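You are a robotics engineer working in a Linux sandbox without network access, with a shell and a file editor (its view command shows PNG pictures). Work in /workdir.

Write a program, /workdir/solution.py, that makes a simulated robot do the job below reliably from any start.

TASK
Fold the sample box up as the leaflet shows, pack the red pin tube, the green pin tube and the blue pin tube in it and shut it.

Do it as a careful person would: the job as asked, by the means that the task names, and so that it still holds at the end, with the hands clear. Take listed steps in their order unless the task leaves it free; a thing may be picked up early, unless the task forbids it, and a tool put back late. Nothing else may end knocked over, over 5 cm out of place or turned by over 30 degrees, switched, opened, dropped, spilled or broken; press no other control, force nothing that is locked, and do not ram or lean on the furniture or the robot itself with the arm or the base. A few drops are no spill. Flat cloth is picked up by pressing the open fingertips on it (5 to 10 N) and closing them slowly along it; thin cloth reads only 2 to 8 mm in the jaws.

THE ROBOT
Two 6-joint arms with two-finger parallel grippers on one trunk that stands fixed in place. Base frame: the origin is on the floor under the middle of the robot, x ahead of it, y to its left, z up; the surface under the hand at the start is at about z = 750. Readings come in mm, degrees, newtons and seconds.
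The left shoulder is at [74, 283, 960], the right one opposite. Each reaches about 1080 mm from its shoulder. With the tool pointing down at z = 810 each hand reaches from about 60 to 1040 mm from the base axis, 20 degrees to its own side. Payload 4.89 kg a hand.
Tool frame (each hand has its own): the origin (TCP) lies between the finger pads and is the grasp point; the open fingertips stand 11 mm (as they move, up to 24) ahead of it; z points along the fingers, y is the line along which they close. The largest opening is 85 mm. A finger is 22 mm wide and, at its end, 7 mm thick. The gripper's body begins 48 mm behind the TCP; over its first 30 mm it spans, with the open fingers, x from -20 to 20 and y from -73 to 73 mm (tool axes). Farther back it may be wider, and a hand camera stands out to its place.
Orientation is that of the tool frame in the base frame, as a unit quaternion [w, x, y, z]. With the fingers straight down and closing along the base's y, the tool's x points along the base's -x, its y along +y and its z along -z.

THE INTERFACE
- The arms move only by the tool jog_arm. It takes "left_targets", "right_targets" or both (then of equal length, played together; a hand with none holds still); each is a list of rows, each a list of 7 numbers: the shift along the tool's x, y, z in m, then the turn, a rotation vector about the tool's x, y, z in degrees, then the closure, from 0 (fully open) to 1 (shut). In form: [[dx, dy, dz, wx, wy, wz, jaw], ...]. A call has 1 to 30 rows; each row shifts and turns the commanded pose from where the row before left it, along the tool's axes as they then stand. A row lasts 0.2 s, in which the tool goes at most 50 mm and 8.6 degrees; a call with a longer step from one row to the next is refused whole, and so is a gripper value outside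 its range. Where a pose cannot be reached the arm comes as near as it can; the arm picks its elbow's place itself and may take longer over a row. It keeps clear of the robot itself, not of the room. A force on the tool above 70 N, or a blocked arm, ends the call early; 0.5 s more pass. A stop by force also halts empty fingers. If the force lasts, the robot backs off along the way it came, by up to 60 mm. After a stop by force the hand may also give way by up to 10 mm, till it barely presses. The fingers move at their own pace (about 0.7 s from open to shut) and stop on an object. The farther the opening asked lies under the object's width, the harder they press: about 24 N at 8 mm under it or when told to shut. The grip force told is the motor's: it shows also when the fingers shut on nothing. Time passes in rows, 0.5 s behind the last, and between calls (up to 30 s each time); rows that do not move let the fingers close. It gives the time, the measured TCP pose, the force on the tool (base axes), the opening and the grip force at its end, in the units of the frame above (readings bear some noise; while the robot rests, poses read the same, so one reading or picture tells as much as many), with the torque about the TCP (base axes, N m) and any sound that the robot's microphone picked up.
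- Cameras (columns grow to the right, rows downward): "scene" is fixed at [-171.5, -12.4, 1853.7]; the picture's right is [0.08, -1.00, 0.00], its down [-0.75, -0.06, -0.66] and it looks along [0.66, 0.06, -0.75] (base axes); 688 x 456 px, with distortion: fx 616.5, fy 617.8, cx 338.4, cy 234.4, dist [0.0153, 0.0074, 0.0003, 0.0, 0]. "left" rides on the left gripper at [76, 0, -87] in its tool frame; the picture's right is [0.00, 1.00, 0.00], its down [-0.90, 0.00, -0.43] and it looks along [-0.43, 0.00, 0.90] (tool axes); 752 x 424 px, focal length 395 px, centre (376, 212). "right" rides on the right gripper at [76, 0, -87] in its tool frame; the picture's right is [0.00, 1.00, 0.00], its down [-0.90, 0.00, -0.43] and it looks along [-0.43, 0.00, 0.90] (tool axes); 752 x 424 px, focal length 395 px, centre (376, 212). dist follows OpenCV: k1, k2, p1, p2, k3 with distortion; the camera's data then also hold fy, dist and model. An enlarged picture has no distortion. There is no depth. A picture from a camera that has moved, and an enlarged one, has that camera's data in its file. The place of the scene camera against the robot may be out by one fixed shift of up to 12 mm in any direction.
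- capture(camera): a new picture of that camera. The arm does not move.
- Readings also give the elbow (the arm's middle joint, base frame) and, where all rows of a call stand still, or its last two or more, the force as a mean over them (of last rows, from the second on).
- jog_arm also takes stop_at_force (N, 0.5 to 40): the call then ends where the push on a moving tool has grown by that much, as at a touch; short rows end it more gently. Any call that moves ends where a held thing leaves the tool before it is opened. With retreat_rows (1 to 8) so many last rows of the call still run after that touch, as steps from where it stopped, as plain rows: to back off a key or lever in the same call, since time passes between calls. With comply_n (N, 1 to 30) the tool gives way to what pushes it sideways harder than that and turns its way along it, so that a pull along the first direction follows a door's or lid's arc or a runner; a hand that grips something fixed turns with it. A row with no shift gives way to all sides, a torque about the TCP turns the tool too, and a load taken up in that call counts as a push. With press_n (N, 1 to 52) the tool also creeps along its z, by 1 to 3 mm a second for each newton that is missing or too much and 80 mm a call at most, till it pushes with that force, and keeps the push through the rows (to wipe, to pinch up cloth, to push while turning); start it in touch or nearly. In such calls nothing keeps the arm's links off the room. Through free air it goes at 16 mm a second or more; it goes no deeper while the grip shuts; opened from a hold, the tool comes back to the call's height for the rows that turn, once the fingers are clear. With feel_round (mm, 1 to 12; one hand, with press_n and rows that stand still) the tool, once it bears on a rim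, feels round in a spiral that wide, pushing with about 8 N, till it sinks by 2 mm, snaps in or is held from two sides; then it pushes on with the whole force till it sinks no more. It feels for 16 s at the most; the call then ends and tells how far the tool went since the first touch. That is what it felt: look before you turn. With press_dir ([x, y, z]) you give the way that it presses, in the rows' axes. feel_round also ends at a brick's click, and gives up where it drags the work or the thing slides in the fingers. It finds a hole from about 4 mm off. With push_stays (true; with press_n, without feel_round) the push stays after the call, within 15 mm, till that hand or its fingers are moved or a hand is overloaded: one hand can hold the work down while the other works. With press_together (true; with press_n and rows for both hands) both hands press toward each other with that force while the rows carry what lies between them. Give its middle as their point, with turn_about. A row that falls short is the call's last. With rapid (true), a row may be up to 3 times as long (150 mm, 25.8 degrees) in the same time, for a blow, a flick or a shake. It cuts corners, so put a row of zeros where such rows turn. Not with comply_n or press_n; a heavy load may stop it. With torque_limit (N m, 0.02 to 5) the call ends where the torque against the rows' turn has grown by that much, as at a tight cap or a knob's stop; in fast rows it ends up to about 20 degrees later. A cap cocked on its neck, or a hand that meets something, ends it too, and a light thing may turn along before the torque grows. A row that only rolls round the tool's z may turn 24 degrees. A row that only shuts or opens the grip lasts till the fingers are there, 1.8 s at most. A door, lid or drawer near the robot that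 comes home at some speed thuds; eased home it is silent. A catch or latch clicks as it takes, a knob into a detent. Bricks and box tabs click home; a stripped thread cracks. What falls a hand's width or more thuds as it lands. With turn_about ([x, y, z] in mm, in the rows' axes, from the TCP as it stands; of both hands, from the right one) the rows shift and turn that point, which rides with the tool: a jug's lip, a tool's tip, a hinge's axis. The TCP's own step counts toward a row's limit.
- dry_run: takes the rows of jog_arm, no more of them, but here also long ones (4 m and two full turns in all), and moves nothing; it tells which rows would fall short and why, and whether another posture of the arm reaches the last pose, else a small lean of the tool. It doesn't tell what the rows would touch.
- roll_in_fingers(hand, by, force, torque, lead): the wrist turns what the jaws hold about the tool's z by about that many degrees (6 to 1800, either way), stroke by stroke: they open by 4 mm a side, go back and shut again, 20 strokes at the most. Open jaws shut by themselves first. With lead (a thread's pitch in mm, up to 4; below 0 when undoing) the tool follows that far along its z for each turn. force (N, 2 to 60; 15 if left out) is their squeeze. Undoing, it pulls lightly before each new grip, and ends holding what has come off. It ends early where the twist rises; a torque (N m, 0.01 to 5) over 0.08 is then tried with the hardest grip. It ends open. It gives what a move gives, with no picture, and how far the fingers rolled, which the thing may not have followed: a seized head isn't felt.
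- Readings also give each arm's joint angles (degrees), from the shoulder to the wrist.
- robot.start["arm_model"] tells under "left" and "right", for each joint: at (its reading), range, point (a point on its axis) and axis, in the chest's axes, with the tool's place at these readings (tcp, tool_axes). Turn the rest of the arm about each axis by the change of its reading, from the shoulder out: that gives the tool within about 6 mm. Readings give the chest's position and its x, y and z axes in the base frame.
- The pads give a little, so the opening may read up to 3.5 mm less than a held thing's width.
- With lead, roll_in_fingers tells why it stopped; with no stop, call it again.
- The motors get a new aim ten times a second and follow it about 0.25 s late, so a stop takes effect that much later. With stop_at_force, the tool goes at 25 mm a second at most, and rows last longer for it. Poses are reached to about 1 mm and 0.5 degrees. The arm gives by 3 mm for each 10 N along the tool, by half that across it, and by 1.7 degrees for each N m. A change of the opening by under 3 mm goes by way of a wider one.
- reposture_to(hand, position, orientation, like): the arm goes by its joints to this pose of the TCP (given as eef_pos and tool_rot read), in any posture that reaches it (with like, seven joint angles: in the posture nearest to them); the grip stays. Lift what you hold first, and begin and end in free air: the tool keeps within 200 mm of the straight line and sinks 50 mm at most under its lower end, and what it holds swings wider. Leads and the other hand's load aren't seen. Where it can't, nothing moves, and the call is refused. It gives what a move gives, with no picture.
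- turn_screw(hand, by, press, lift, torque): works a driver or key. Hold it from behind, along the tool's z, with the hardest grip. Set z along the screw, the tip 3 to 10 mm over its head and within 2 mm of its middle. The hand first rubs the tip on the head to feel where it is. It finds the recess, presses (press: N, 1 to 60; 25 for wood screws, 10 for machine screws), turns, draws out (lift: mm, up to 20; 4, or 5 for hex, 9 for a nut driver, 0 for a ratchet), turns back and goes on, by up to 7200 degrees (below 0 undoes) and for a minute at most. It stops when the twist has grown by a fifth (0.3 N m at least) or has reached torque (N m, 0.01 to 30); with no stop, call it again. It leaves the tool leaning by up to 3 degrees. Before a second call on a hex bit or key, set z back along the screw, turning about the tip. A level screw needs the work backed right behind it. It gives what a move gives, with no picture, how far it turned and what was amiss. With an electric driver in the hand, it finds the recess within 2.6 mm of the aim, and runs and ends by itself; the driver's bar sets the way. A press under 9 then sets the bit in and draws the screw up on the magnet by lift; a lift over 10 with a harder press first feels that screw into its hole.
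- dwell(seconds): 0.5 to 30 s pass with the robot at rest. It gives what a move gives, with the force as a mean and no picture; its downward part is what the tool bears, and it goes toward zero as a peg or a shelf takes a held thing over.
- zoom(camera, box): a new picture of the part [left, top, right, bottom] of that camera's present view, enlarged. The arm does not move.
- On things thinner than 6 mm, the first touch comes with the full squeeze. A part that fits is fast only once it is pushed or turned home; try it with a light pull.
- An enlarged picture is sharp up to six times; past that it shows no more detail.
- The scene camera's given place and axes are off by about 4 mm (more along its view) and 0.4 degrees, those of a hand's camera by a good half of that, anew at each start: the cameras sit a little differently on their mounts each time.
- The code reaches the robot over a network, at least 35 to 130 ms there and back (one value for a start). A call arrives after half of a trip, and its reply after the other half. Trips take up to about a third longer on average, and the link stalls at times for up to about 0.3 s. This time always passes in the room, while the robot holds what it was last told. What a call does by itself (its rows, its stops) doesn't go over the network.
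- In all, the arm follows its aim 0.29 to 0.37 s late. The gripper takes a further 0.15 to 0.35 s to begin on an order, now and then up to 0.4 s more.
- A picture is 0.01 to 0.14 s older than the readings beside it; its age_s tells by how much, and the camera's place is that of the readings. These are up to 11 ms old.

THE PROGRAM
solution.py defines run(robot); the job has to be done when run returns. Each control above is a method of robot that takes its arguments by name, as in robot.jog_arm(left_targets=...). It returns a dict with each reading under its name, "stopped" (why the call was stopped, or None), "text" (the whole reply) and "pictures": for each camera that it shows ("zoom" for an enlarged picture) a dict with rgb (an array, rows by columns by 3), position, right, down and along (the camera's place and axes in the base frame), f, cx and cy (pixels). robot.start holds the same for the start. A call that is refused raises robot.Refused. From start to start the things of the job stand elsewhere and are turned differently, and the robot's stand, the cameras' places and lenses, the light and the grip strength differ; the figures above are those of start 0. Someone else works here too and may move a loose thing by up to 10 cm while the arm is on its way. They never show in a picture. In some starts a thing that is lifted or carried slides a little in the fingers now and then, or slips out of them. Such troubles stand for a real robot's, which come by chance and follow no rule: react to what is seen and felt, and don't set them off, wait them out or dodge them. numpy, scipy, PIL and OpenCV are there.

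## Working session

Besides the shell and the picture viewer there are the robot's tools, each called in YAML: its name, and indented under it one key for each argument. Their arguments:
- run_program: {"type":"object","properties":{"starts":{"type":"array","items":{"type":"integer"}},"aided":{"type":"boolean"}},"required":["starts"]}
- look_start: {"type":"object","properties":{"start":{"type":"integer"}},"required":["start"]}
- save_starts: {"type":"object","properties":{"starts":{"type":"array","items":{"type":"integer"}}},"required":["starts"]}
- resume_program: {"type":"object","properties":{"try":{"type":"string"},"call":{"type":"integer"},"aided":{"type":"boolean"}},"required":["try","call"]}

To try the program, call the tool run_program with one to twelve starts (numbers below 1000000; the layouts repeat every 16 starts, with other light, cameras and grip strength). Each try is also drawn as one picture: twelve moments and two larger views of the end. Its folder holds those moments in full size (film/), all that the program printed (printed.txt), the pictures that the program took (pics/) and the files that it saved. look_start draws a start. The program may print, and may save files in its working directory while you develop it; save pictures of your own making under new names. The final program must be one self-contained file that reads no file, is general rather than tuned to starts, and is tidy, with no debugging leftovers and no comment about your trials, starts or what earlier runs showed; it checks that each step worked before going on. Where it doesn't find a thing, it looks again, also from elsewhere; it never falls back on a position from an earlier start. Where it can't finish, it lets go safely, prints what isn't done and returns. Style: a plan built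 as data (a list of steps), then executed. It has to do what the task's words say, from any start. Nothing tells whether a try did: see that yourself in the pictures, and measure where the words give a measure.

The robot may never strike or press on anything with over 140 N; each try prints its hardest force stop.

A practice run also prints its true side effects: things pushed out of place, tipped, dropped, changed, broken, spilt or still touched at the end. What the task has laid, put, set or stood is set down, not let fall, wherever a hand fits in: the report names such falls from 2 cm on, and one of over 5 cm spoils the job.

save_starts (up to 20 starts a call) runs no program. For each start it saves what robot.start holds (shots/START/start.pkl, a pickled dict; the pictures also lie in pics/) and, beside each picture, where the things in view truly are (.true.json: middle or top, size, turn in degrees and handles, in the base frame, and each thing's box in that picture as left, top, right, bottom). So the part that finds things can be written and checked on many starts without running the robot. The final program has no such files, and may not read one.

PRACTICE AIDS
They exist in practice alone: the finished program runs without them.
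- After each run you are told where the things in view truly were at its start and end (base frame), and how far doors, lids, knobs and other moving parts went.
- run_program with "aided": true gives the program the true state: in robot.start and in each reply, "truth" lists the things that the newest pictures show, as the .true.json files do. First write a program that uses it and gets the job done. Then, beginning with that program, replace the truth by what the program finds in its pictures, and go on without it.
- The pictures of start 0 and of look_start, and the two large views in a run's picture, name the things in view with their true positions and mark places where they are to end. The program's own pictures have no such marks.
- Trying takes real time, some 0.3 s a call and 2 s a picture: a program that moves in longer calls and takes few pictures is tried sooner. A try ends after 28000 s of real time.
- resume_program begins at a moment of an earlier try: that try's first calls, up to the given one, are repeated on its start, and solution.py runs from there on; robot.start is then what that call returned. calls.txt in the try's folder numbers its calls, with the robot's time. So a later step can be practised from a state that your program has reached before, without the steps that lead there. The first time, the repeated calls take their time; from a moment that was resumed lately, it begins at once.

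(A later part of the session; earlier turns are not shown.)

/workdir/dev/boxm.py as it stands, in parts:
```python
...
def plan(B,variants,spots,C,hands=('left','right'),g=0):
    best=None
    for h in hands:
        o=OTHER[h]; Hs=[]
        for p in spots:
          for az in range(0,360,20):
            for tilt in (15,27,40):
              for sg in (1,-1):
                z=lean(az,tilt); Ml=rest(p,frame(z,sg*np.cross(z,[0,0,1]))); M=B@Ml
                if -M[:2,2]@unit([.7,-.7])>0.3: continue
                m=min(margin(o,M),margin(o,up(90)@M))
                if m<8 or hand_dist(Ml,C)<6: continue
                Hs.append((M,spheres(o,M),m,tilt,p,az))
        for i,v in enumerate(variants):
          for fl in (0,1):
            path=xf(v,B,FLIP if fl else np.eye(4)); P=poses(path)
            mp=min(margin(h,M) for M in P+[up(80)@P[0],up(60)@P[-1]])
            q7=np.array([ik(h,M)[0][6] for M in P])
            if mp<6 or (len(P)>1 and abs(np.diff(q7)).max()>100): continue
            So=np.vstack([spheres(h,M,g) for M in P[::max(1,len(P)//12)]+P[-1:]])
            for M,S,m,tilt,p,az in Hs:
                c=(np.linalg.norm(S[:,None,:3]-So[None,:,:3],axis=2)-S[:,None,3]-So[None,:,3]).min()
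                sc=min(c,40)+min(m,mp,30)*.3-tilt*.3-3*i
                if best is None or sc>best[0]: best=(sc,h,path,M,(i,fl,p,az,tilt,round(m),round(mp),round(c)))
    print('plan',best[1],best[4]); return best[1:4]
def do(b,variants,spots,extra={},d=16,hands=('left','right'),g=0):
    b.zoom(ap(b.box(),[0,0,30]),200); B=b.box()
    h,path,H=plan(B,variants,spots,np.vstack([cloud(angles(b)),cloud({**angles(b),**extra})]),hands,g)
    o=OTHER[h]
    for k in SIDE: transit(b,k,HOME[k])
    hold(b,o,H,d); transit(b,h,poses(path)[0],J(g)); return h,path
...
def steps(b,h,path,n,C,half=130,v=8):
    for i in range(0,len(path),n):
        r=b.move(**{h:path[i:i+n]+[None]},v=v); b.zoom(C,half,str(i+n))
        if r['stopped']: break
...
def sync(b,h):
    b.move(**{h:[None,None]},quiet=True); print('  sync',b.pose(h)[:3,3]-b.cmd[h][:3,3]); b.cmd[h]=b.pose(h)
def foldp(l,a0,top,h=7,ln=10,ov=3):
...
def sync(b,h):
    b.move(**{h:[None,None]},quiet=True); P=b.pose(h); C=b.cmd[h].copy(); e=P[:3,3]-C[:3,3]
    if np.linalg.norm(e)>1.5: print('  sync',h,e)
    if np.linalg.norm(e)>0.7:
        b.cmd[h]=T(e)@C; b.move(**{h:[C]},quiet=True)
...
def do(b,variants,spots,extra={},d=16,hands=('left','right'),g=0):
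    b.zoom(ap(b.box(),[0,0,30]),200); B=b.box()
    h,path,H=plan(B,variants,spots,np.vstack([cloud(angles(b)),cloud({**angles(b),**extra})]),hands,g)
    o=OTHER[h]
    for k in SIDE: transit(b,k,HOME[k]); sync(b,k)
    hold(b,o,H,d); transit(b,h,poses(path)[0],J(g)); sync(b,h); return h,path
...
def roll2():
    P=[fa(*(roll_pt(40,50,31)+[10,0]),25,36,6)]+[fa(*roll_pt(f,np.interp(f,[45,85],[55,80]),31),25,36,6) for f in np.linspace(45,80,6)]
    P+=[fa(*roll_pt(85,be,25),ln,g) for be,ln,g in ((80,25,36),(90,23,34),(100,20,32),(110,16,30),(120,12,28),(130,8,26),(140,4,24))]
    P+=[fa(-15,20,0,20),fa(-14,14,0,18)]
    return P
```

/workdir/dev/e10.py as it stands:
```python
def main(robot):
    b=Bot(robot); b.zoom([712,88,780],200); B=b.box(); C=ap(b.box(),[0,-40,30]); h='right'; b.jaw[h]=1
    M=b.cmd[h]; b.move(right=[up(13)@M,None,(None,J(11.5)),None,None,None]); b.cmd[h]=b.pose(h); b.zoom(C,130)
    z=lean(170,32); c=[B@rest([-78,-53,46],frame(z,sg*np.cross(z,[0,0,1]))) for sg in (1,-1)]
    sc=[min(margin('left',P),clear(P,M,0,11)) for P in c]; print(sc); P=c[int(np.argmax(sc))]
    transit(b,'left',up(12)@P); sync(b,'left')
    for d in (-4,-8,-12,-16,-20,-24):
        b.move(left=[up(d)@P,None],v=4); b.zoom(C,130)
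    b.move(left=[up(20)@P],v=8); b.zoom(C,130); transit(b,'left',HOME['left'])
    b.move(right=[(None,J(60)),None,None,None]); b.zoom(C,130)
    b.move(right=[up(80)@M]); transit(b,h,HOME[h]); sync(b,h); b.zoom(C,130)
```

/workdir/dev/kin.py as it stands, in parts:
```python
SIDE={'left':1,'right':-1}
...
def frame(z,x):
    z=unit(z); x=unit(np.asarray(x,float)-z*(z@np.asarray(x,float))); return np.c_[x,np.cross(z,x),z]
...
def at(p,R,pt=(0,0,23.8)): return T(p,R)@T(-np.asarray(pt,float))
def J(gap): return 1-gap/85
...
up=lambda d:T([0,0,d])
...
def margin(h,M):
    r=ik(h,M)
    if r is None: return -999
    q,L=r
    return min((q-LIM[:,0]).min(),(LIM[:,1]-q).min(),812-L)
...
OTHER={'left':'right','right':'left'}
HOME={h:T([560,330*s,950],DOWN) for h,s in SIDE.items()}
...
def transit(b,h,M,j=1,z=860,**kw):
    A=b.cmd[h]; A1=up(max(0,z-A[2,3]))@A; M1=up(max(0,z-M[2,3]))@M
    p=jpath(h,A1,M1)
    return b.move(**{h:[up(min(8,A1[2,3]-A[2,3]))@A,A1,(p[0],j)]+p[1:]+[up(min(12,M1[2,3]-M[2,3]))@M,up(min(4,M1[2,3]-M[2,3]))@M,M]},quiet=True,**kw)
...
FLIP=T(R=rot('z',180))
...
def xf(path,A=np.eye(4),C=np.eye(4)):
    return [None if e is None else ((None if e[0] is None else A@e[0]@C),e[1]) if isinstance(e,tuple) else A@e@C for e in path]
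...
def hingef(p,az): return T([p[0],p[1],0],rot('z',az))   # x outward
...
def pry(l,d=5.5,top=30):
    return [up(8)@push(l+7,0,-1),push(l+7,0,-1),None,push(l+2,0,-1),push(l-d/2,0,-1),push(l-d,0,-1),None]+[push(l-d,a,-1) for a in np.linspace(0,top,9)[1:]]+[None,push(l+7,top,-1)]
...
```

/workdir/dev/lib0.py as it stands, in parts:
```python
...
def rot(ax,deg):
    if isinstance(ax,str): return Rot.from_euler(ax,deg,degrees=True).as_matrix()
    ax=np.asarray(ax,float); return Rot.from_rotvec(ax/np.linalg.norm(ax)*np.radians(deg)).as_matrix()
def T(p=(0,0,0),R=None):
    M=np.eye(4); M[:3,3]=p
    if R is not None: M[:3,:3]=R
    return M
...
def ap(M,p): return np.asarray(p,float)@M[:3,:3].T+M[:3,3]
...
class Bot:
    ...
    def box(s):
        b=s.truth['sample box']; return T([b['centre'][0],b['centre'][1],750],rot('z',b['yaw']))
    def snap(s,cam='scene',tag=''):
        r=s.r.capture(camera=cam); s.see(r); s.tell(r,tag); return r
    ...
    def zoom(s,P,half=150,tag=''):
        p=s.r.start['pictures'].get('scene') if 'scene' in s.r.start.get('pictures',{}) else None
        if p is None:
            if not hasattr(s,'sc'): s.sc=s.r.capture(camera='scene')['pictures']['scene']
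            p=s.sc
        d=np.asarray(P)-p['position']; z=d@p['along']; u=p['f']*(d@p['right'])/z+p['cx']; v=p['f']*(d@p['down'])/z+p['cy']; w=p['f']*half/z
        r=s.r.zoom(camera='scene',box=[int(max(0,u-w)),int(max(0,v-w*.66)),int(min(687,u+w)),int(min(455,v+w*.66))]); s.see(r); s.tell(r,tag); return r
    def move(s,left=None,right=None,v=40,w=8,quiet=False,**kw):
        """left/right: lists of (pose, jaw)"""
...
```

resume_program:
  try: "020_start9"
  call: 205
  aided: true

```text
start 9: the program ran to its end; ended at 521 s after 30 calls; force stops 0; side effects: none; picture: runs/023_start9/film.png
truly, at the start (base frame, mm): sample box middle [759.0, 125.0, 751.0], turned -41.0 degrees; red pin tube middle [641.0, -198.0, 760.0], turned 42.0 degrees; sample box inside top [760.0, 126.0, 753.0], turned -41.0 degrees; green pin tube middle [420.0, 26.0, 760.0], turned -129.0 degrees; blue pin tube middle [544.0, -150.0, 760.0], turned -153.0 degrees; sample box left front ear middle [622.0, 141.0, 751.0], turned to 0.0 degrees (shut 90.0, open 0.0); sample box left side middle [671.0, 200.0, 751.0], turned to 0.0 degrees (shut 90.0, open 0.0); sample box left back ear middle [720.0, 257.0, 751.0], turned to 0.0 degrees (shut 90.0, open 0.0); sample box wall top middle [696.0, 50.0, 751.0], turned to -0.0 degrees (shut 90.0, open 0.0); sample box inner wall middle [681.0, 33.0, 751.0], turned to 0.0 degrees (shut 90.0, open 0.0); sample box front wall middle [710.0, 67.0, 751.0], turned to -0.0 degrees (shut 90.0, open 0.0); sample box left lid wing middle [776.0, 306.0, 751.0], turned to 0.0 degrees (shut 90.0, open 0.0); sample box back wall middle [809.0, 182.0, 751.0], turned to -0.0 degrees (shut 90.0, open 0.0); sample box lid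 middle [854.0, 236.0, 751.0], turned to -0.0 degrees (shut 90.0, open 0.0); sample box right front ear middle [797.0, -9.0, 751.0], turned to 0.0 degrees (shut 90.0, open 0.0); sample box right side middle [847.0, 50.0, 751.0], turned to 0.0 degrees (shut 90.0, open 0.0)
truly, at the end (base frame, mm): sample box middle [714.0, 89.0, 751.0], turned -40.0 degrees; red pin tube middle [641.0, -198.0, 760.0], turned 42.0 degrees; sample box inside top [715.0, 90.0, 753.0], turned -40.0 degrees; green pin tube middle [420.0, 26.0, 760.0], turned -129.0 degrees; blue pin tube middle [544.0, -150.0, 760.0], turned -153.0 degrees; sample box left side middle [639.0, 153.0, 771.0], turned to 83.0 degrees (shut 90.0, open 0.0); sample box left back ear middle [690.0, 180.0, 773.0], turned to 88.1 degrees (shut 90.0, open 0.0); sample box left lid wing middle [729.0, 271.0, 752.0], turned to 0.1 degrees (shut 90.0, open 0.0); sample box left front ear middle [620.0, 95.0, 773.0], turned to 81.4 degrees (shut 90.0, open 0.0); sample box back wall middle [763.0, 147.0, 752.0], turned to 0.0 degrees (shut 90.0, open 0.0); sample box lid middle [809.0, 201.0, 752.0], turned to -0.0 degrees (shut 90.0, open 0.0); sample box inner wall middle [674.0, 41.0, 794.0], turned to 71.0 degrees (shut 90.0, open 0.0); sample box wall top middle [662.0, 28.0, 785.0], turned to 38.0 degrees (shut 90.0, open 0.0); sample box front wall middle [670.0, 37.0, 767.0], turned to 52.0 degrees (shut 90.0, open 0.0); sample box lid flap middle [851.0, 251.0, 752.0], turned to 0.0 degrees (shut 90.0, open 0.0); sample box right back ear middle [809.0, 80.0, 774.0], turned to 86.7 degrees (shut 90.0, open 0.0)
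truly, parts that move: sample box left front ear turns from 90 (shut) to 0 (open) degrees: 0 at the start, 0 to 90 on the way, 81.4 at the end; sample box left side turns from 90 (shut) to 0 (open) degrees: 0 at the start, 0 to 87.8 on the way, 83 at the end; sample box left back ear turns from 90 (shut) to 0 (open) degrees: 0 at the start, 0 to 88.2 on the way, 88.1 at the end; sample box wall top turns from 90 (shut) to 0 (open) degrees: -0 at the start, -0 to 70.9 on the way, 38 at the end; sample box inner wall turns from 90 (shut) to 0 (open) degrees: 0 at the start, 0 to 120.5 on the way, 71 at the end; sample box front wall turns from 90 (shut) to 0 (open) degrees: -0 at the start, -0 to 90.7 on the way, 52 at the end; sample box left lid wing turns from 90 (shut) to 0 (open) degrees: 0 at the start, 0 to 0.1 on the way, 0.1 at the end; sample box back wall turns from 90 (shut) to 0 (open) degrees: -0 at the start, -0 to 0.3 on the way, 0 at the end
```

```bash
cd /workdir && dev/s zoom [-1]
```

```text
 | FW 91, IW 120, LBE 88, LFE 90, LS 87, RBE 87, RFE 90, RS 87, WT 59 | [([717.0, 90.0, 751.0], -40.0, 0)]
  t=486.3 right pos [681.3  49.5 794.2] err [ -1.9   0.4 -13.7] 0.1deg F [0.2, 0.4, 0.1] gap 13.8 6.7 
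 | FW 90, IW 120, LBE 88, LFE 90, LS 86, RBE 87, RFE 90, RS 86, WT 46 | [([714.0, 89.0, 752.0], -40.0, 0)]
[np.float64(-1.9526646191342607), np.float64(-1.9526646191342607)]
  sync left [ 1.29  0.55 -0.88]
  t=494.7 left pos [614.6 108.6 817. ] err [-0.51 -0.55  2.32] 0.3deg F [-0.5, 0.4, 5.0] gap 0.2 25.7 
 | FW 90, IW 120, LBE 88, LFE 90, LS 86, RBE 87, RFE 90, RS 86, WT 46 | [([714.0, 89.0, 751.0], -40.0, 0)]
  t=495.9 left pos [614.7 108.5 816.1] err [-0.41 -0.65  5.42] 0.3deg F [-1.5, 0.8, 9.5] gap 0.2 25.5 
 | FW 90, IW 120, LBE 88, LFE 90, LS 86, RBE 87, RFE 90, RS 86, WT 47 | [([714.0, 89.0, 752.0], -40.0, 0)]
  t=497.2 left pos [614.8 109.1 815.1] err [-0.31 -0.05  8.42] 0.6deg F [-2.2, 1.5, 17.8] gap 0.2 25.4 
 | FW 90, IW 115, LBE 88, LFE 90, LS 87, RBE 87, RFE 90, RS 87, WT 55 | [([714.0, 89.0, 752.0], -40.0, 0)]
  t=498.4 left pos [615.3 109.5 814.3] err [ 0.19  0.35 11.62] 0.8deg F [-1.5, 3.7, 24.6] gap 0.2 25.5 
 | FW 90, IW 107, LBE 88, LFE 90, LS 87, RBE 87, RFE 90, RS 87, WT 64 | [([714.0, 89.0, 752.0], -40.0, 0)]
  t=499.7 left pos [615.5 109.8 813.5] err [ 0.39  0.65 14.82] 0.8deg F [-6.0, 4.7, 31.3] gap 0.2 25.6 
 | FW 90, IW 102, LBE 88, LFE 90, LS 88, RBE 87, RFE 90, RS 88, WT 71 | [([714.0, 89.0, 751.0], -40.0, 0)]
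  t=500.9 left pos [615.4 109.9 813.4] err [ 0.29  0.75 18.72] 1.1deg F [-5.1, 1.9, 40.6] gap 0.2 26.2 
 | FW 90, IW 102, LBE 88, LFE 90, LS 88, RBE 87, RFE 90, RS 88, WT 71 | [([714.0, 89.0, 751.0], -40.0, 0)]
  t=503.0 left pos [615.9 109.6 838.3] err [ 0.79  0.45 -0.38] 0.3deg F [0.0, 1.2, -0.1] gap 0.2 25.8 
 | FW 89, IW 106, LBE 88, LFE 89, LS 87, RBE 87, RFE 89, RS 87, WT 65 | [([715.0, 90.0, 751.0], -40.0, 0)]
  t=508.8 right pos [681.1  48.7 794.2] err [-0.2 -0.8  0. ] 0.4deg F [0.0, -0.7, 0.6] gap 60.0 0.0 
 | FW 52, IW 71, LBE 88, LFE 81, LS 83, RBE 87, RFE 79, RS 80, WT 38 | [([714.0, 89.0, 751.0], -40.0, 0)]
  t=510.2 right pos [683.4  49.  875.6] err [ 0.2 -0.1  0.7] 0.4deg F [0.0, -0.1, 0.1] gap 60.0 0.0 
  sync right [ 0.9 -2.4 -2.9]
 | FW 52, IW 71, LBE 88, LFE 81, LS 83, RBE 87, RFE 79, WT 38 | [([714.0, 89.0, 751.0], -40.0, 0)]
/workdir/runs/023_start9
235 521.3 s zoom
```

View /workdir/dev/v.png

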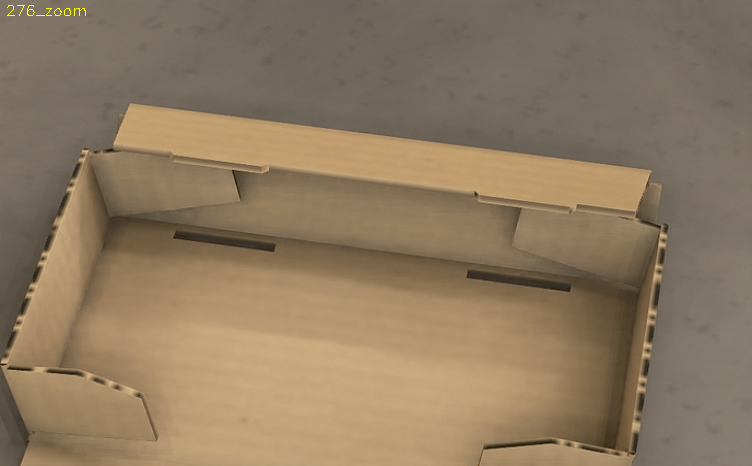

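```bash
cd /workdir && python3 - <<'EOF'
s=open('dev/e10.py').read()
s=s.replace("""    for d in (-4,-8,-12,-16,-20,-24):
        b.move(left=[up(d)@P,None],v=4); b.zoom(C,130)
""","""    b.move(left=[up(-14)@P,None],v=4); b.zoom(C,130)
    for g in (8,4.5,0):
        b.move(right=[(None,J(g)),None,None]); b.zoom(C,130)
    for d in (-18,-22):
        b.move(left=[up(d)@P,None],v=4); b.zoom(C,130)
    b.move(right=[(None,J(9)),None,None]); b.zoom(C,130)
""")
open('dev/e10.py','w').write(s)
EOF
dev/mk e10
```

```text
(no output)
```

resume_program:
  try: "020_start9"
  call: 205
  aided: true

```text
start 9: the program ran to its end; ended at 527 s after 32 calls; force stops 0; side effects: none; picture: runs/024_start9/film.png
truly, at the start (base frame, mm): sample box middle [759.0, 125.0, 751.0], turned -41.0 degrees; red pin tube middle [641.0, -198.0, 760.0], turned 42.0 degrees; sample box inside top [760.0, 126.0, 753.0], turned -41.0 degrees; green pin tube middle [420.0, 26.0, 760.0], turned -129.0 degrees; blue pin tube middle [544.0, -150.0, 760.0], turned -153.0 degrees; sample box left front ear middle [622.0, 141.0, 751.0], turned to 0.0 degrees (shut 90.0, open 0.0); sample box left side middle [671.0, 200.0, 751.0], turned to 0.0 degrees (shut 90.0, open 0.0); sample box left back ear middle [720.0, 257.0, 751.0], turned to 0.0 degrees (shut 90.0, open 0.0); sample box wall top middle [696.0, 50.0, 751.0], turned to -0.0 degrees (shut 90.0, open 0.0); sample box inner wall middle [681.0, 33.0, 751.0], turned to 0.0 degrees (shut 90.0, open 0.0); sample box front wall middle [710.0, 67.0, 751.0], turned to -0.0 degrees (shut 90.0, open 0.0); sample box left lid wing middle [776.0, 306.0, 751.0], turned to 0.0 degrees (shut 90.0, open 0.0);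 sample box back wall middle [809.0, 182.0, 751.0], turned to -0.0 degrees (shut 90.0, open 0.0); sample box lid middle [854.0, 236.0, 751.0], turned to -0.0 degrees (shut 90.0, open 0.0); sample box right front ear middle [797.0, -9.0, 751.0], turned to 0.0 degrees (shut 90.0, open 0.0); sample box right side middle [847.0, 50.0, 751.0], turned to 0.0 degrees (shut 90.0, open 0.0)
truly, at the end (base frame, mm): sample box middle [716.0, 90.0, 751.0], turned -40.0 degrees; red pin tube middle [641.0, -198.0, 760.0], turned 42.0 degrees; sample box inside top [717.0, 91.0, 753.0], turned -40.0 degrees; green pin tube middle [420.0, 26.0, 760.0], turned -129.0 degrees; blue pin tube middle [544.0, -150.0, 760.0], turned -153.0 degrees; sample box left side middle [642.0, 153.0, 771.0], turned to 88.9 degrees (shut 90.0, open 0.0); sample box left lid wing middle [731.0, 272.0, 752.0], turned to 0.1 degrees (shut 90.0, open 0.0); sample box left back ear middle [693.0, 180.0, 771.0], turned to 88.1 degrees (shut 90.0, open 0.0); sample box left front ear middle [625.0, 97.0, 771.0], turned to 89.5 degrees (shut 90.0, open 0.0); sample box back wall middle [765.0, 148.0, 752.0], turned to 0.1 degrees (shut 90.0, open 0.0); sample box lid middle [810.0, 201.0, 752.0], turned to 0.0 degrees (shut 90.0, open 0.0); sample box wall top middle [681.0, 49.0, 790.0], turned to 84.9 degrees (shut 90.0, open 0.0); sample box inner wall middle [683.0, 52.0, 772.0], turned to 94.0 degrees (shut 90.0, open 0.0); sample box front wall middle [679.0, 47.0, 771.0], turned to 89.2 degrees (shut 90.0, open 0.0); sample box lid flap middle [853.0, 252.0, 752.0], turned to 0.0 degrees (shut 90.0, open 0.0); sample box right back ear middle [808.0, 83.0, 771.0], turned to 86.7 degrees (shut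 90.0, open 0.0)
truly, parts that move: sample box left front ear turns from 90 (shut) to 0 (open) degrees: 0 at the start, 0 to 90 on the way, 89.5 at the end; sample box left side turns from 90 (shut) to 0 (open) degrees: 0 at the start, 0 to 88.9 on the way, 88.9 at the end; sample box left back ear turns from 90 (shut) to 0 (open) degrees: 0 at the start, 0 to 88.2 on the way, 88.1 at the end; sample box wall top turns from 90 (shut) to 0 (open) degrees: -0 at the start, -0 to 89 on the way, 84.9 at the end; sample box inner wall turns from 90 (shut) to 0 (open) degrees: 0 at the start, 0 to 121.4 on the way, 94 at the end; sample box front wall turns from 90 (shut) to 0 (open) degrees: -0 at the start, -0 to 90.7 on the way, 89.2 at the end; sample box left lid wing turns from 90 (shut) to 0 (open) degrees: 0 at the start, 0 to 0.1 on the way, 0.1 at the end; sample box back wall turns from 90 (shut) to 0 (open) degrees: -0 at the start, -0.2 to 0.3 on the way, 0.1 at the end
```

```bash
cd /workdir && dev/s zoom [-1]
```

```text
 | FW 91, IW 120, LBE 88, LFE 90, LS 87, RBE 87, RFE 90, RS 87, WT 59 | [([717.0, 90.0, 751.0], -40.0, 0)]
  t=486.3 right pos [681.3  49.5 794.2] err [ -1.9   0.4 -13.7] 0.1deg F [0.2, 0.4, 0.1] gap 13.8 6.7 
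 | FW 90, IW 120, LBE 88, LFE 90, LS 86, RBE 87, RFE 90, RS 86, WT 46 | [([714.0, 89.0, 752.0], -40.0, 0)]
[np.float64(-1.9526646191342607), np.float64(-1.9526646191342607)]
  sync left [ 1.19  0.85 -0.88]
  t=495.3 left pos [615.1 109.5 816. ] err [-0.01  0.35 11.32] 0.2deg F [-0.2, 0.1, 2.5] gap 0.2 26.1 stopped in row 8 (right hand): the held thing left the tool; the commanded 
 | FW 90, IW 113, LBE 88, LFE 90, LS 87, RBE 87, RFE 90, RS 87, WT 57 | [([714.0, 89.0, 751.0], -40.0, 0)]
  t=496.9 right pos [681.1  49.2 794.3] err [-0.2 -0.3  0.1] 0.2deg F [-1.0, -1.4, 0.5] gap 10.8 7.1 
 | FW 90, IW 119, LBE 88, LFE 90, LS 87, RBE 87, RFE 90, RS 87, WT 56 | [([714.0, 90.0, 752.0], -40.0, 0)]
  t=498.8 right pos [681.   48.7 794.2] err [-0.3 -0.8  0. ] 0.3deg F [-0.4, -0.6, 0.5] gap 9.1 18.4 
 | FW 91, IW 121, LBE 88, LFE 90, LS 87, RBE 87, RFE 90, RS 87, WT 57 | [([714.0, 90.0, 752.0], -40.0, 0)]
  t=500.2 right pos [681.   48.7 794.2] err [-0.3 -0.8  0. ] 0.3deg F [-0.6, -0.9, 0.3] gap 9.1 18.2 
 | FW 91, IW 121, LBE 88, LFE 90, LS 87, RBE 87, RFE 90, RS 87, WT 58 | [([714.0, 90.0, 752.0], -40.0, 0)]
  t=502.1 left pos [615.3 110.5 814.4] err [ 0.19  1.35 13.72] 0.9deg F [-5.0, -0.5, 32.6] gap 0.2 25.9 
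 | FW 91, IW 119, LBE 88, LFE 90, LS 87, RBE 87, RFE 90, RS 87, WT 60 | [([715.0, 90.0, 752.0], -40.0, 0)]
  t=503.3 left pos [615.5 110.7 814. ] err [ 0.39  1.55 17.32] 1.2deg F [-5.4, 2.7, 41.1] gap 0.2 25.9 
 | FW 91, IW 115, LBE 88, LFE 90, LS 87, RBE 87, RFE 90, RS 87, WT 65 | [([715.0, 90.0, 752.0], -40.0, 0)]
  t=505.4 right pos [680.8  49.  794.6] err [-0.5 -0.5  0.4] 0.3deg F [-1.2, 0.4, 0.1] gap 9.7 1.1 
   >> ['heard: click, click']
 | FW 91, IW 91, LBE 88, LFE 90, LS 89, RBE 87, RFE 90, RS 89, WT 89 | [([715.0, 90.0, 752.0], -40.0, 0)]
  t=508.4 left pos [614.7 108.6 836.5] err [-0.41 -0.55 -2.18] 0.2deg F [-0.9, -0.7, -0.3] gap 0.2 25.6 
 | FW 89, IW 94, LBE 88, LFE 90, LS 89, RBE 87, RFE 90, RS 89, WT 85 | [([716.0, 90.0, 752.0], -40.0, 0)]
  t=514.4 right pos [681.6  49.1 793.6] err [ 0.3 -0.4 -0.6] 0.2deg F [0.2, 0.2, -1.0] gap 60.8 0.0 
 | FW 89, IW 94, LBE 88, LFE 90, LS 89, RBE 87, RFE 90, RS 89, WT 85 | [([716.0, 90.0, 751.0], -40.0, 0)]
  t=515.9 right pos [682.1  49.5 876.4] err [-1.1  0.4  1.5] 0.2deg F [0.8, 0.6, 0.6] gap 60.8 0.1 
 | FW 89, IW 94, LBE 88, LFE 90, LS 89, RBE 87, RFE 90, WT 85 | [([716.0, 90.0, 751.0], -40.0, 0)]
/workdir/runs/024_start9
237 527.0 s zoom
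```

View /workdir/dev/v.png

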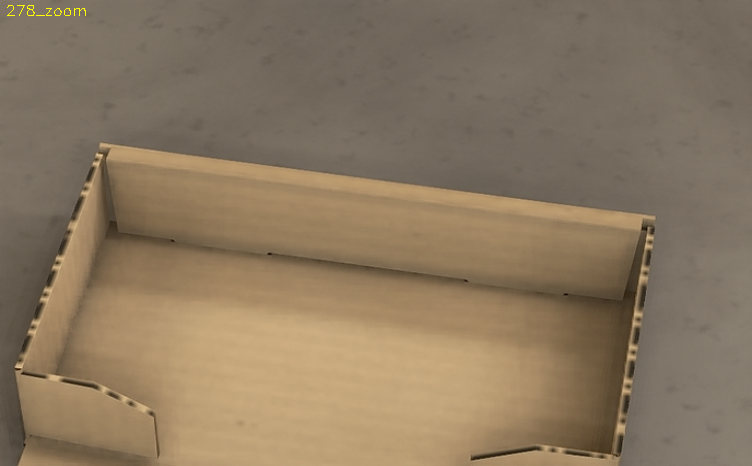

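```bash
cd /workdir
cat > dev/e11.py <<'EOF'
def main(robot):
    b=Bot(robot); b.zoom([780,160,780],230); B=b.box(); C=ap(b.box(),[0,100,30])
    for H,l,spots,dw in ((hingef((-92,155),180),29.7,[(30,150,3)],0),(hingef((92,155),0),29.7,[(-30,150,3)],10),(hingef((0,197.5),90),28.9,[(-40,110,3),(40,110,3)],30)):
        p1=pry(l,8,55); p2=foldp(l,20,168,h=6); p3=p2[:8:-2]
        h,p=do(b,[xf(p1+p2+p3,H@T([0,y,0])) for y in ((0,) if l>29 else (-40,40))],spots)
        for i,q in enumerate((p[:len(p1)],p[len(p1):-len(p3)]+[None,None],p[-len(p3):])):
            b.move(**{h:q},v=8); b.zoom(C,200)
            if i==1 and dw: print(robot.dwell(seconds=dw)[h+'_force'])
    for k in SIDE: transit(b,k,HOME[k])
    b.zoom(C,200)
EOF
dev/mk e11
```

```text
(no output)
```

resume_program:
  try: "024_start9"
  call: 237
  aided: true

```text
start 9: the program crashed; ended at 565 s after 22 calls; force stops 0; side effects: sample box lid is still touched; picture: runs/025_start9/film.png
truly, at the start (base frame, mm): sample box middle [759.0, 125.0, 751.0], turned -41.0 degrees; red pin tube middle [641.0, -198.0, 760.0], turned 42.0 degrees; sample box inside top [760.0, 126.0, 753.0], turned -41.0 degrees; green pin tube middle [420.0, 26.0, 760.0], turned -129.0 degrees; blue pin tube middle [544.0, -150.0, 760.0], turned -153.0 degrees; sample box left front ear middle [622.0, 141.0, 751.0], turned to 0.0 degrees (shut 90.0, open 0.0); sample box left side middle [671.0, 200.0, 751.0], turned to 0.0 degrees (shut 90.0, open 0.0); sample box left back ear middle [720.0, 257.0, 751.0], turned to 0.0 degrees (shut 90.0, open 0.0); sample box wall top middle [696.0, 50.0, 751.0], turned to -0.0 degrees (shut 90.0, open 0.0); sample box inner wall middle [681.0, 33.0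, 751.0], turned to 0.0 degrees (shut 90.0, open 0.0); sample box front wall middle [710.0, 67.0, 751.0], turned to -0.0 degrees (shut 90.0, open 0.0); sample box left lid wing middle [776.0, 306.0, 751.0], turned to 0.0 degrees (shut 90.0, open 0.0); sample box back wall middle [809.0, 182.0, 751.0], turned to -0.0 degrees (shut 90.0, open 0.0); sample box lid middle [854.0, 236.0, 751.0], turned to -0.0 degrees (shut 90.0, open 0.0); sample box right front ear middle [797.0, -9.0, 751.0], turned to 0.0 degrees (shut 90.0, open 0.0); sample box right side middle [847.0, 50.0, 751.0], turned to 0.0 degrees (shut 90.0, open 0.0)
truly, at the end (base frame, mm): sample box middle [719.0, 88.0, 752.0], turned -40.0 degrees; sample box inside top [720.0, 89.0, 753.0], turned -40.0 degrees; green pin tube middle [420.0, 26.0, 760.0], turned -129.0 degrees; blue pin tube middle [544.0, -150.0, 760.0], turned -153.0 degrees; sample box lid middle [814.0, 200.0, 751.0], turned to 0.1 degrees (shut 90.0, open 0.0); sample box left lid wing middle [744.0, 262.0, 765.0], turned to 84.0 degrees (shut 90.0, open 0.0); sample box back wall middle [768.0, 146.0, 751.0], turned to -0.1 degrees (shut 90.0, open 0.0); sample box right lid wing middle [896.0, 133.0, 751.0], turned to 0.2 degrees (shut 90.0, open 0.0); sample box lid flap middle [856.0, 250.0, 751.0], turned to 0.2 degrees (shut 90.0, open 0.0); sample box right back ear middle [812.0, 81.0, 771.0], turned to 86.7 degrees (shut 90.0, open 0.0); sample box left back ear middle [697.0, 178.0, 771.0], turned to 88.1 degrees (shut 90.0, open 0.0); sample box right side middle [793.0, 26.0, 771.0], turned to 88.8 degrees (shut 90.0, open 0.0); sample box left side middle [645.0, 151.0, 771.0], turned to 88.9 degrees (shut 90.0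, open 0.0); sample box inner wall middle [687.0, 50.0, 772.0], turned to 94.0 degrees (shut 90.0, open 0.0); sample box wall top middle [684.0, 47.0, 790.0], turned to 84.8 degrees (shut 90.0, open 0.0); sample box front wall middle [682.0, 45.0, 771.0], turned to 89.2 degrees (shut 90.0, open 0.0)
truly, parts that move: sample box left front ear turns from 90 (shut) to 0 (open) degrees: 0 at the start, 0 to 90 on the way, 89.5 at the end; sample box left side turns from 90 (shut) to 0 (open) degrees: 0 at the start, 0 to 88.9 on the way, 88.9 at the end; sample box left back ear turns from 90 (shut) to 0 (open) degrees: 0 at the start, 0 to 88.2 on the way, 88.1 at the end; sample box wall top turns from 90 (shut) to 0 (open) degrees: -0 at the start, -0 to 89 on the way, 84.8 at the end; sample box inner wall turns from 90 (shut) to 0 (open) degrees: 0 at the start, 0 to 121.4 on the way, 94 at the end; sample box front wall turns from 90 (shut) to 0 (open) degrees: -0 at the start, -0 to 90.7 on the way, 89.2 at the end; sample box left lid wing turns from 90 (shut) to 0 (open) degrees: 0 at the start, 0 to 158.5 on the way, 84 at the end; sample box back wall turns from 90 (shut) to 0 (open) degrees: -0 at the start, -0.2 to 0.3 on the way, -0.1 at the end
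Traceback (most recent call last):
  File "solution.py", line 113, in run
    with Quiet(): main(robot)
                  ~~~~^^^^^^^
  File "solution.py", line 333, in main
    h,p=do(b,[xf(p1+p2+p3,H@T([0,y,0])) for y in ((0,) if l>29 else (-40,40))],spots)
        ~~^^^^^^^^^^^^^^^^^^^^^^^^^^^^^^^^^^^^^^^^^^^^^^^^^^^^^^^^^^^^^^^^^^^^^^^^^^^
  File "solution.py", line 317, in do
    h,path,H=plan(B,variants,spots,np.vstack([cloud(angles(b)),cloud({**angles(b),**extra})]),hands,g)
             ~~~~^^^^^^^^^^^^^^^^^^^^^^^^^^^^^^^^^^^^^^^^^^^^^^^^^^^^^^^^^^^^^^^^^^^^^^^^^^^^^^^^^^^^^
  File "solution.py", line 272, in plan
    print('plan',best[1],best[4]); return best[1:4]
                 ~~~~^^^
TypeError: 'NoneType' object is not subscriptable
```

```bash
cd /workdir && dev/s zoom [-1] | sed -E 's/(FW|IW|LFE|RFE|WT|LS|RS) [0-9]+,? //g'
```

```text
 | LBE 88, RBE 87, | [([716.0, 90.0, 751.0], -40.0, 0)]
 | LBE 88, RBE 87, | [([716.0, 90.0, 751.0], -40.0, 0)]
plan left (0, 0, (30, 150, 3), 280, 27, 35, 61, 43)
  sync right [-0.42 -1.51 -1.43]
  t=547.5 right pos [829.5 178.1 774.6] err [-0.52  1.79 14.27] 0.7deg F [-3.5, -3.3, 21.7] gap 0.1 25.6 
  t=557.2 left pos [719.8 288.9 805.8] err [-0.18 -0.1   1.11] 0.1deg F [-0.4, -0.7, 0.3] gap 0.2 26.2 
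 | LBE 88, LLW 18, RBE 87, | [([719.0, 88.0, 752.0], -40.0, 0)]
  t=563.2 left pos [752.5 261.6 782.3] err [ 0.52 -0.55  2.88] 0.2deg F [0.0, 0.5, 3.4] gap 0.2 22.2 
 | LBE 88, LLW 158, RBE 87, | [([719.0, 88.0, 752.0], -40.0, 0)]
  t=565.2 left pos [732.1 280.4 797. ] err [1.   0.74 0.63] 0.2deg F [-0.2, -0.4, 0.2] gap 0.2 26.0 
 | LBE 88, LLW 84, RBE 87, | [([719.0, 88.0, 752.0], -40.0, 0)]
 | LBE 88, LLW 84, RBE 87, | [([719.0, 88.0, 752.0], -40.0, 0)]
/workdir/runs/025_start9
259 565.4 s zoom
```

View /workdir/dev/v.png

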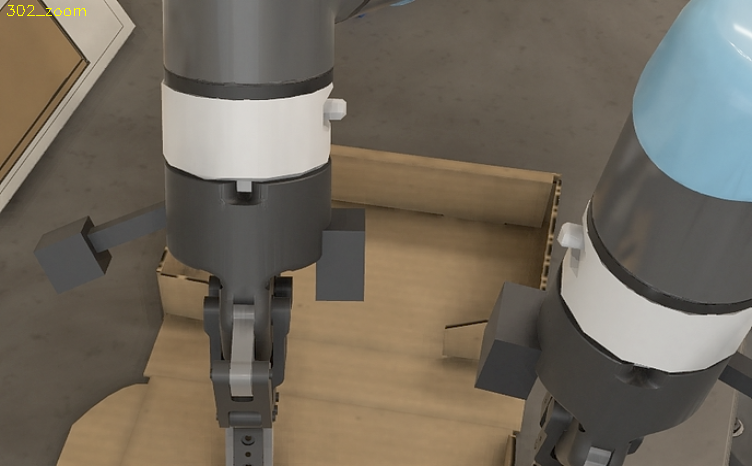

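```bash
cd /workdir && cat >> dev/boxm.py <<'EOF'
def carry(b,h,B1):
    B=b.box(); G=at([0,-53.3,16],frame([0,0,-1],[1,0,0]))
    G=max((G,G@FLIP),key=lambda G:min(margin(h,B@G),margin(h,B1@G)))
    transit(b,h,B@G,J(35)); b.move(**{h:[(None,1),None,None,up(10)@B@G,up(10)@B1@G,B1@G,None,(None,J(35)),None,None,up(70)@B1@G]},v=20)
EOF
cat > dev/e11.py <<'EOF'
def main(robot):
    b=Bot(robot); b.zoom([780,160,780],230)
    for k in SIDE: transit(b,k,HOME[k]); sync(b,k)
    carry(b,'right',T([-90,-90,0])@b.box()); b.zoom([680,60,780],230)
    B=b.box(); C=ap(b.box(),[0,100,30])
    for H,l,spots,dw in ((hingef((92,155),0),29.7,[(-30,150,3)],10),(hingef((0,197.5),90),28.9,[(-40,110,3),(40,110,3)],30)):
        p1=pry(l,8,55); p2=foldp(l,20,180,h=6); p3=p2[:8:-2]
        h,p=do(b,[xf(p1+p2+p3,H@T([0,y,0])) for y in ((0,) if l>29 else (-40,40))],spots)
        for i,q in enumerate((p[:len(p1)],p[len(p1):-len(p3)]+[None,None],p[-len(p3):])):
            b.move(**{h:q},v=8); b.zoom(C,200)
            if i==1 and dw: print(robot.dwell(seconds=dw)[h+'_force']); b.zoom(C,200)
    for k in SIDE: transit(b,k,HOME[k])
    b.zoom(C,200)
EOF
dev/mk e11
```

```text
(no output)
```

resume_program:
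  try: "025_start9"
  call: 259
  aided: true

```text
start 9: the program ran to its end; ended at 738 s after 61 calls; force stops 0; side effects: none; picture: runs/026_start9/film.png
truly, at the start (base frame, mm): sample box middle [759.0, 125.0, 751.0], turned -41.0 degrees; red pin tube middle [641.0, -198.0, 760.0], turned 42.0 degrees; sample box inside top [760.0, 126.0, 753.0], turned -41.0 degrees; green pin tube middle [420.0, 26.0, 760.0], turned -129.0 degrees; blue pin tube middle [544.0, -150.0, 760.0], turned -153.0 degrees; sample box left front ear middle [622.0, 141.0, 751.0], turned to 0.0 degrees (shut 90.0, open 0.0); sample box left side middle [671.0, 200.0, 751.0], turned to 0.0 degrees (shut 90.0, open 0.0); sample box left back ear middle [720.0, 257.0, 751.0], turned to 0.0 degrees (shut 90.0, open 0.0); sample box wall top middle [696.0, 50.0, 751.0], turned to -0.0 degrees (shut 90.0, open 0.0); sample box inner wall middle [681.0, 33.0, 751.0], turned to 0.0 degrees (shut 90.0, open 0.0); sample box front wall middle [710.0, 67.0, 751.0], turned to -0.0 degrees (shut 90.0, open 0.0); sample box left lid wing middle [776.0, 306.0, 751.0], turned to 0.0 degrees (shut 90.0, open 0.0); sample box back wall middle [809.0, 182.0, 751.0], turned to -0.0 degrees (shut 90.0, open 0.0); sample box lid middle [854.0, 236.0, 751.0], turned to -0.0 degrees (shut 90.0, open 0.0); sample box right front ear middle [797.0, -9.0, 751.0], turned to 0.0 degrees (shut 90.0, open 0.0); sample box right side middle [847.0, 50.0, 751.0], turned to 0.0 degrees (shut 90.0, open 0.0)
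truly, at the end (base frame, mm): sample box middle [625.0, -11.0, 752.0], turned -38.0 degrees; red pin tube middle [641.0, -198.0, 760.0], turned 42.0 degrees; sample box inside top [627.0, -10.0, 753.0], turned -38.0 degrees; green pin tube middle [420.0, 26.0, 760.0], turned -129.0 degrees; blue pin tube middle [544.0, -150.0, 760.0], turned -153.0 degrees; sample box left lid wing middle [643.0, 164.0, 765.0], turned to 83.9 degrees (shut 90.0, open 0.0); sample box right front ear middle [651.0, -98.0, 771.0], turned to 89.5 degrees (shut 90.0, open 0.0); sample box left back ear middle [599.0, 78.0, 771.0], turned to 88.0 degrees (shut 90.0, open 0.0); sample box lid flap middle [745.0, 142.0, 766.0], turned to 102.3 degrees (shut 90.0, open 0.0); sample box wall top middle [593.0, -53.0, 790.0], turned to 81.8 degrees (shut 90.0, open 0.0); sample box front wall middle [591.0, -56.0, 771.0], turned to 89.2 degrees (shut 90.0, open 0.0); sample box left side middle [549.0, 49.0, 771.0], turned to 88.7 degrees (shut 90.0, open 0.0); sample box inner wall middle [595.0, -50.0, 772.0], turned to 97.0 degrees (shut 90.0, open 0.0); sample box lid middle [715.0, 104.0, 751.0], turned to 0.2 degrees (shut 90.0, open 0.0); sample box right side middle [702.0, -71.0, 771.0], turned to 88.7 degrees (shut 90.0, open 0.0); sample box back wall middle [672.0, 49.0, 752.0], turned to -0.2 degrees (shut 90.0, open 0.0)
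truly, parts that move: sample box left front ear turns from 90 (shut) to 0 (open) degrees: 0 at the start, 0 to 89.5 on the way, 89.5 at the end; sample box left side turns from 90 (shut) to 0 (open) degrees: 0 at the start, 0 to 88.9 on the way, 88.7 at the end; sample box left back ear turns from 90 (shut) to 0 (open) degrees: 0 at the start, 0 to 88.1 on the way, 88 at the end; sample box wall top turns from 90 (shut) to 0 (open) degrees: -0 at the start, -0 to 84.9 on the way, 81.8 at the end; sample box inner wall turns from 90 (shut) to 0 (open) degrees: 0 at the start, 0 to 97 on the way, 97 at the end; sample box front wall turns from 90 (shut) to 0 (open) degrees: -0 at the start, -0 to 89.2 on the way, 89.2 at the end; sample box left lid wing turns from 90 (shut) to 0 (open) degrees: 0 at the start, 0 to 158.5 on the way, 83.9 at the end; sample box back wall turns from 90 (shut) to 0 (open) degrees: -0 at the start, -0.2 to 0.2 on the way, -0.2 at the end
```

```bash
cd /workdir && dev/s zoom [-1] | sed -E 's/(FW|IW|LFE|RFE|WT|LS|RS) [0-9]+,? //g'
```

```text
 | LBE 88, LLW 84, RBE 87, | [([719.0, 88.0, 752.0], -40.0, 0)]
  sync left [ 0.8 -3.2 -0.8]
  sync right [-0.2  3.9 -6.2]
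  t=593.0 right pos [589.4 -45.8 859. ] err [-3.34 -2.97 -0.8 ] 1.0deg F [0.2, 0.1, -0.6] gap 35.1 0.0 
 | LBE 88, RBE 87, | [([622.0, -6.0, 751.0], -40.0, 0)]
 | LBE 88, RBE 87, | [([622.0, -6.0, 751.0], -40.0, 0)]
plan right (0, 0, (-30, 150, 3), 140, 15, 64, 16, 38)
  sync left [-0.1  1.5  0.5]
  sync right [-3.1 -2.8  1.7]
  sync left [-2.27  0.47  0.55]
  t=611.3 left pos [695.2 135.9 775.5] err [ 0.83  1.67 14.35] 0.3deg F [-9.3, 2.6, 33.8] gap 0.2 21.8 
  sync right [ 0.27 -0.51 -8.19]
  t=628.2 right pos [816.8  32.8 805.6] err [-0.48  0.32  0.91] 1.2deg F [0.3, -0.4, 0.6] gap 0.0 23.0 
 | LBE 88, LLW 84, RBE 87, RLW 22, | [([622.0, -6.0, 752.0], -40.0, 0)]
  t=634.7 right pos [785.4  60.7 779.7] err [0.75 0.84 3.85] 1.0deg F [-0.3, -0.3, 2.7] gap 0.0 22.2 
 | LBE 88, LLW 84, RBE 87, RLW 168, | [([623.0, -6.0, 752.0], -40.0, 0)]
[0.1, 0.0, 1.8]
 | LBE 88, LLW 84, RBE 87, RLW 169, | [([623.0, -6.0, 752.0], -40.0, 0)]
  t=647.4 right pos [804.3  44.7 796.9] err [0.98 0.51 0.13] 1.0deg F [0.2, -0.1, 0.2] gap 0.0 23.4 
 | LBE 88, LLW 84, RBE 87, RLW 101, | [([623.0, -6.0, 752.0], -40.0, 0)]
 | LBE 88, LLW 84, RBE 87, RLW 101, | [([623.0, -6.0, 752.0], -40.0, 0)]
plan left (1, 0, (40, 110, 3), 0, 15, 48, 48, 42)
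  sync left [ 1.3 -0.9 -4.1]
  sync right [3.8 2.  7.2]
  sync right [-2.94 -0.21 -5.05]
  t=675.5 right pos [728.7  48.4 775.5] err [-0.34 -0.21 14.35] 0.9deg F [-8.9, -3.9, 32.1] gap 0.0 21.8 
  sync left [-0.49  2.89  4.41]
  t=688.3 left pos [740.6 192.9 801.8] err [ 0.46 -2.93 -2.24] 0.5deg F [1.0, 0.4, 0.3] gap 0.2 25.9 
 | LBE 88, LLW 84, LF 16, RBE 87, RLW 101, | [([625.0, -12.0, 752.0], -38.0, 0)]
  t=694.6 left pos [714.1 162.3 778.1] err [ 0.53 -1.86  2.25] 0.4deg F [-0.7, -0.6, 4.7] gap 0.2 21.8 
 | LBE 88, LLW 84, LF 170, RBE 87, RLW 101, | [([625.0, -12.0, 752.0], -38.0, 0)]
[0.6, 1.2, 5.5]
 | LBE 88, LLW 84, LF 170, RBE 87, RLW 101, | [([626.0, -11.0, 752.0], -38.0, 0)]
  t=727.3 left pos [728.9 182.  795.5] err [ 0.16 -0.24 -0.47] 0.4deg F [-0.4, 0.8, 0.2] gap 0.2 25.8 
 | LBE 88, LLW 84, LF 102, RBE 87, RLW 101, | [([626.0, -11.0, 752.0], -38.0, 0)]
 | LBE 88, LLW 84, LF 102, | [([625.0, -11.0, 752.0], -38.0, 0)]
/workdir/runs/026_start9
320 737.8 s zoom
```

View /workdir/dev/v.png

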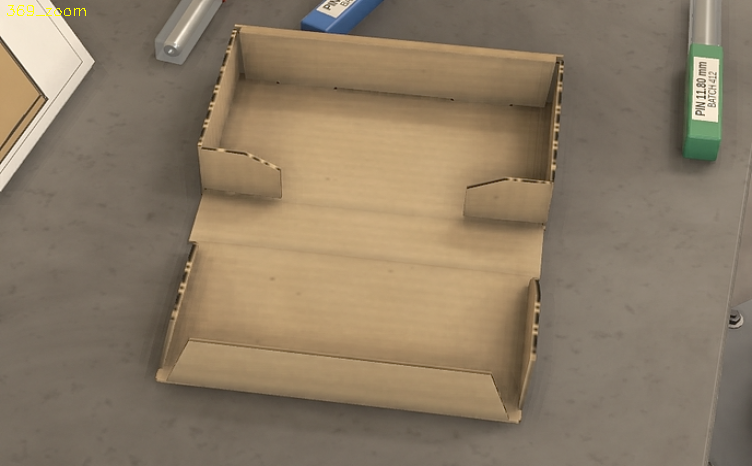

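```bash
cd /workdir && cat > dev/e12.py <<'EOF'
def main(robot):
    b=Bot(robot); b.snap(); b.zoom([680,60,780],230)
    B=b.box(); C=ap(b.box(),[0,60,30])
    p2=foldp(29.7,82,180,h=6); p3=p2[:3:-2]
    h,p=do(b,[xf(p2+p3,hingef((-92,155),180))],[(30,150,3)],d=8)
    b.move(**{h:p[:len(p2)]},v=8); robot.dwell(seconds=5); b.move(**{h:p[len(p2):]},v=8); b.zoom(C,200)
    for k in SIDE: transit(b,k,HOME[k])
    B=b.box(); h='right'
    for n,y in (('red',33),('blue',2),('green',-29)):
        t=b.truth[n+' pin tube']; A=T(t['centre'],rot('z',t['yaw'])); G=at([0,0,-5],frame([0,0,-1],[1,0,0]))
        G0=max((A@G,A@G@FLIP),key=lambda M:margin(h,M)); G1=max((B@T([0,y,13])@G,B@T([0,y,13])@G@FLIP),key=lambda M:margin(h,M))
        transit(b,h,up(25)@G0,J(45)); sync(b,h); b.move(right=[G0,None,(None,1),None,None,up(60)@G0,None,None,None])
        transit(b,h,up(45)@G1,1); sync(b,h); b.move(right=[up(10)@G1,G1,None,(None,J(26)),None,None,up(60)@G1],v=12)
    transit(b,h,HOME[h]); b.zoom(C,200)
    p1=pry(142.5,8,40)
    h,p=do(b,[xf(p1,hingef((0,56.6),90))],[(x,-54,41) for x in (-50,0,50)],d=16)
    steps(b,h,p[:7],7,C,250); steps(b,h,p[7:],2,C,250)
    transit(b,h,HOME[h]);transit(b,OTHER[h],HOME[OTHER[h]]); b.zoom(C,200)
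EOF
sed -i 's/if m<8 or hand_dist(Ml,C)<6: continue/if m<8 or hand_dist(up(10 if p[2]>10 else 0)@Ml,C)<6: continue/' dev/boxm.py
dev/mk e12
```

```text
(no output)
```

resume_program:
  try: "026_start9"
  call: 320
  aided: true

```text
start 9: the program ran to its end; ended at 910 s after 80 calls; force stops 0; side effects: green pin tube was let fall 2 cm into its place; picture: runs/027_start9/film.png
truly, at the start (base frame, mm): sample box middle [759.0, 125.0, 751.0], turned -41.0 degrees; red pin tube middle [641.0, -198.0, 760.0], turned 42.0 degrees; sample box inside top [760.0, 126.0, 753.0], turned -41.0 degrees; green pin tube middle [420.0, 26.0, 760.0], turned -129.0 degrees; blue pin tube middle [544.0, -150.0, 760.0], turned -153.0 degrees; sample box left front ear middle [622.0, 141.0, 751.0], turned to 0.0 degrees (shut 90.0, open 0.0); sample box left side middle [671.0, 200.0, 751.0], turned to 0.0 degrees (shut 90.0, open 0.0); sample box left back ear middle [720.0, 257.0, 751.0], turned to 0.0 degrees (shut 90.0, open 0.0); sample box wall top middle [696.0, 50.0, 751.0], turned to -0.0 degrees (shut 90.0, open 0.0); sample box inner wall middle [681.0, 33.0, 751.0], turned to 0.0 degrees (shut 90.0, open 0.0); sample box front wall middle [710.0, 67.0, 751.0], turned to -0.0 degrees (shut 90.0, open 0.0); sample box left lid wing middle [776.0, 306.0, 751.0], turned to 0.0 degrees (shut 90.0, open 0.0); sample box back wall middle [809.0, 182.0, 751.0], turned to -0.0 degrees (shut 90.0, open 0.0); sample box lid middle [854.0, 236.0, 751.0], turned to -0.0 degrees (shut 90.0, open 0.0); sample box right front ear middle [797.0, -9.0, 751.0], turned to 0.0 degrees (shut 90.0, open 0.0); sample box right side middle [847.0, 50.0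, 751.0], turned to 0.0 degrees (shut 90.0, open 0.0)
truly, at the end (base frame, mm): sample box middle [627.0, -12.0, 751.0], turned -38.0 degrees; red pin tube middle [653.0, 16.0, 763.0], turned -38.0 degrees; sample box inside top [628.0, -11.0, 753.0], turned -38.0 degrees; green pin tube middle [611.0, -33.0, 763.0], turned 142.0 degrees; blue pin tube middle [627.0, -9.0, 763.0], turned 142.0 degrees; sample box left lid wing middle [647.0, 158.0, 772.0], turned to 100.3 degrees (shut 90.0, open 0.0); sample box right front ear middle [651.0, -99.0, 771.0], turned to 89.5 degrees (shut 90.0, open 0.0); sample box left back ear middle [601.0, 76.0, 770.0], turned to 87.9 degrees (shut 90.0, open 0.0); sample box lid flap middle [745.0, 138.0, 780.0], turned to 102.3 degrees (shut 90.0, open 0.0); sample box wall top middle [594.0, -54.0, 789.0], turned to 93.3 degrees (shut 90.0, open 0.0); sample box front wall middle [592.0, -57.0, 771.0], turned to 89.2 degrees (shut 90.0, open 0.0); sample box inner wall middle [596.0, -51.0, 771.0], turned to 85.6 degrees (shut 90.0, open 0.0); sample box left side middle [551.0, 47.0, 771.0], turned to 89.7 degrees (shut 90.0, open 0.0); sample box lid middle [717.0, 102.0, 759.0], turned to 7.9 degrees (shut 90.0, open 0.0); sample box right side middle [703.0, -72.0, 771.0], turned to 89.7 degrees (shut 90.0, open 0.0); sample box back wall middle [674.0, 47.0, 752.0], turned to 0.2 degrees (shut 90.0, open 0.0)
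truly, parts that move: sample box left front ear turns from 90 (shut) to 0 (open) degrees: 0 at the start, 0 to 90.3 on the way, 90.3 at the end; sample box left side turns from 90 (shut) to 0 (open) degrees: 0 at the start, 0 to 89.7 on the way, 89.7 at the end; sample box left back ear turns from 90 (shut) to 0 (open) degrees: 0 at the start, 0 to 88.1 on the way, 87.9 at the end; sample box wall top turns from 90 (shut) to 0 (open) degrees: -0 at the start, -0 to 93.4 on the way, 93.3 at the end; sample box inner wall turns from 90 (shut) to 0 (open) degrees: 0 at the start, 0 to 97.1 on the way, 85.6 at the end; sample box front wall turns from 90 (shut) to 0 (open) degrees: -0 at the start, -0 to 90.8 on the way, 89.2 at the end; sample box left lid wing turns from 90 (shut) to 0 (open) degrees: 0 at the start, 0 to 169.7 on the way, 100.3 at the end; sample box back wall turns from 90 (shut) to 0 (open) degrees: -0 at the start, -0.2 to 4.2 on the way, 0.2 at the end
```

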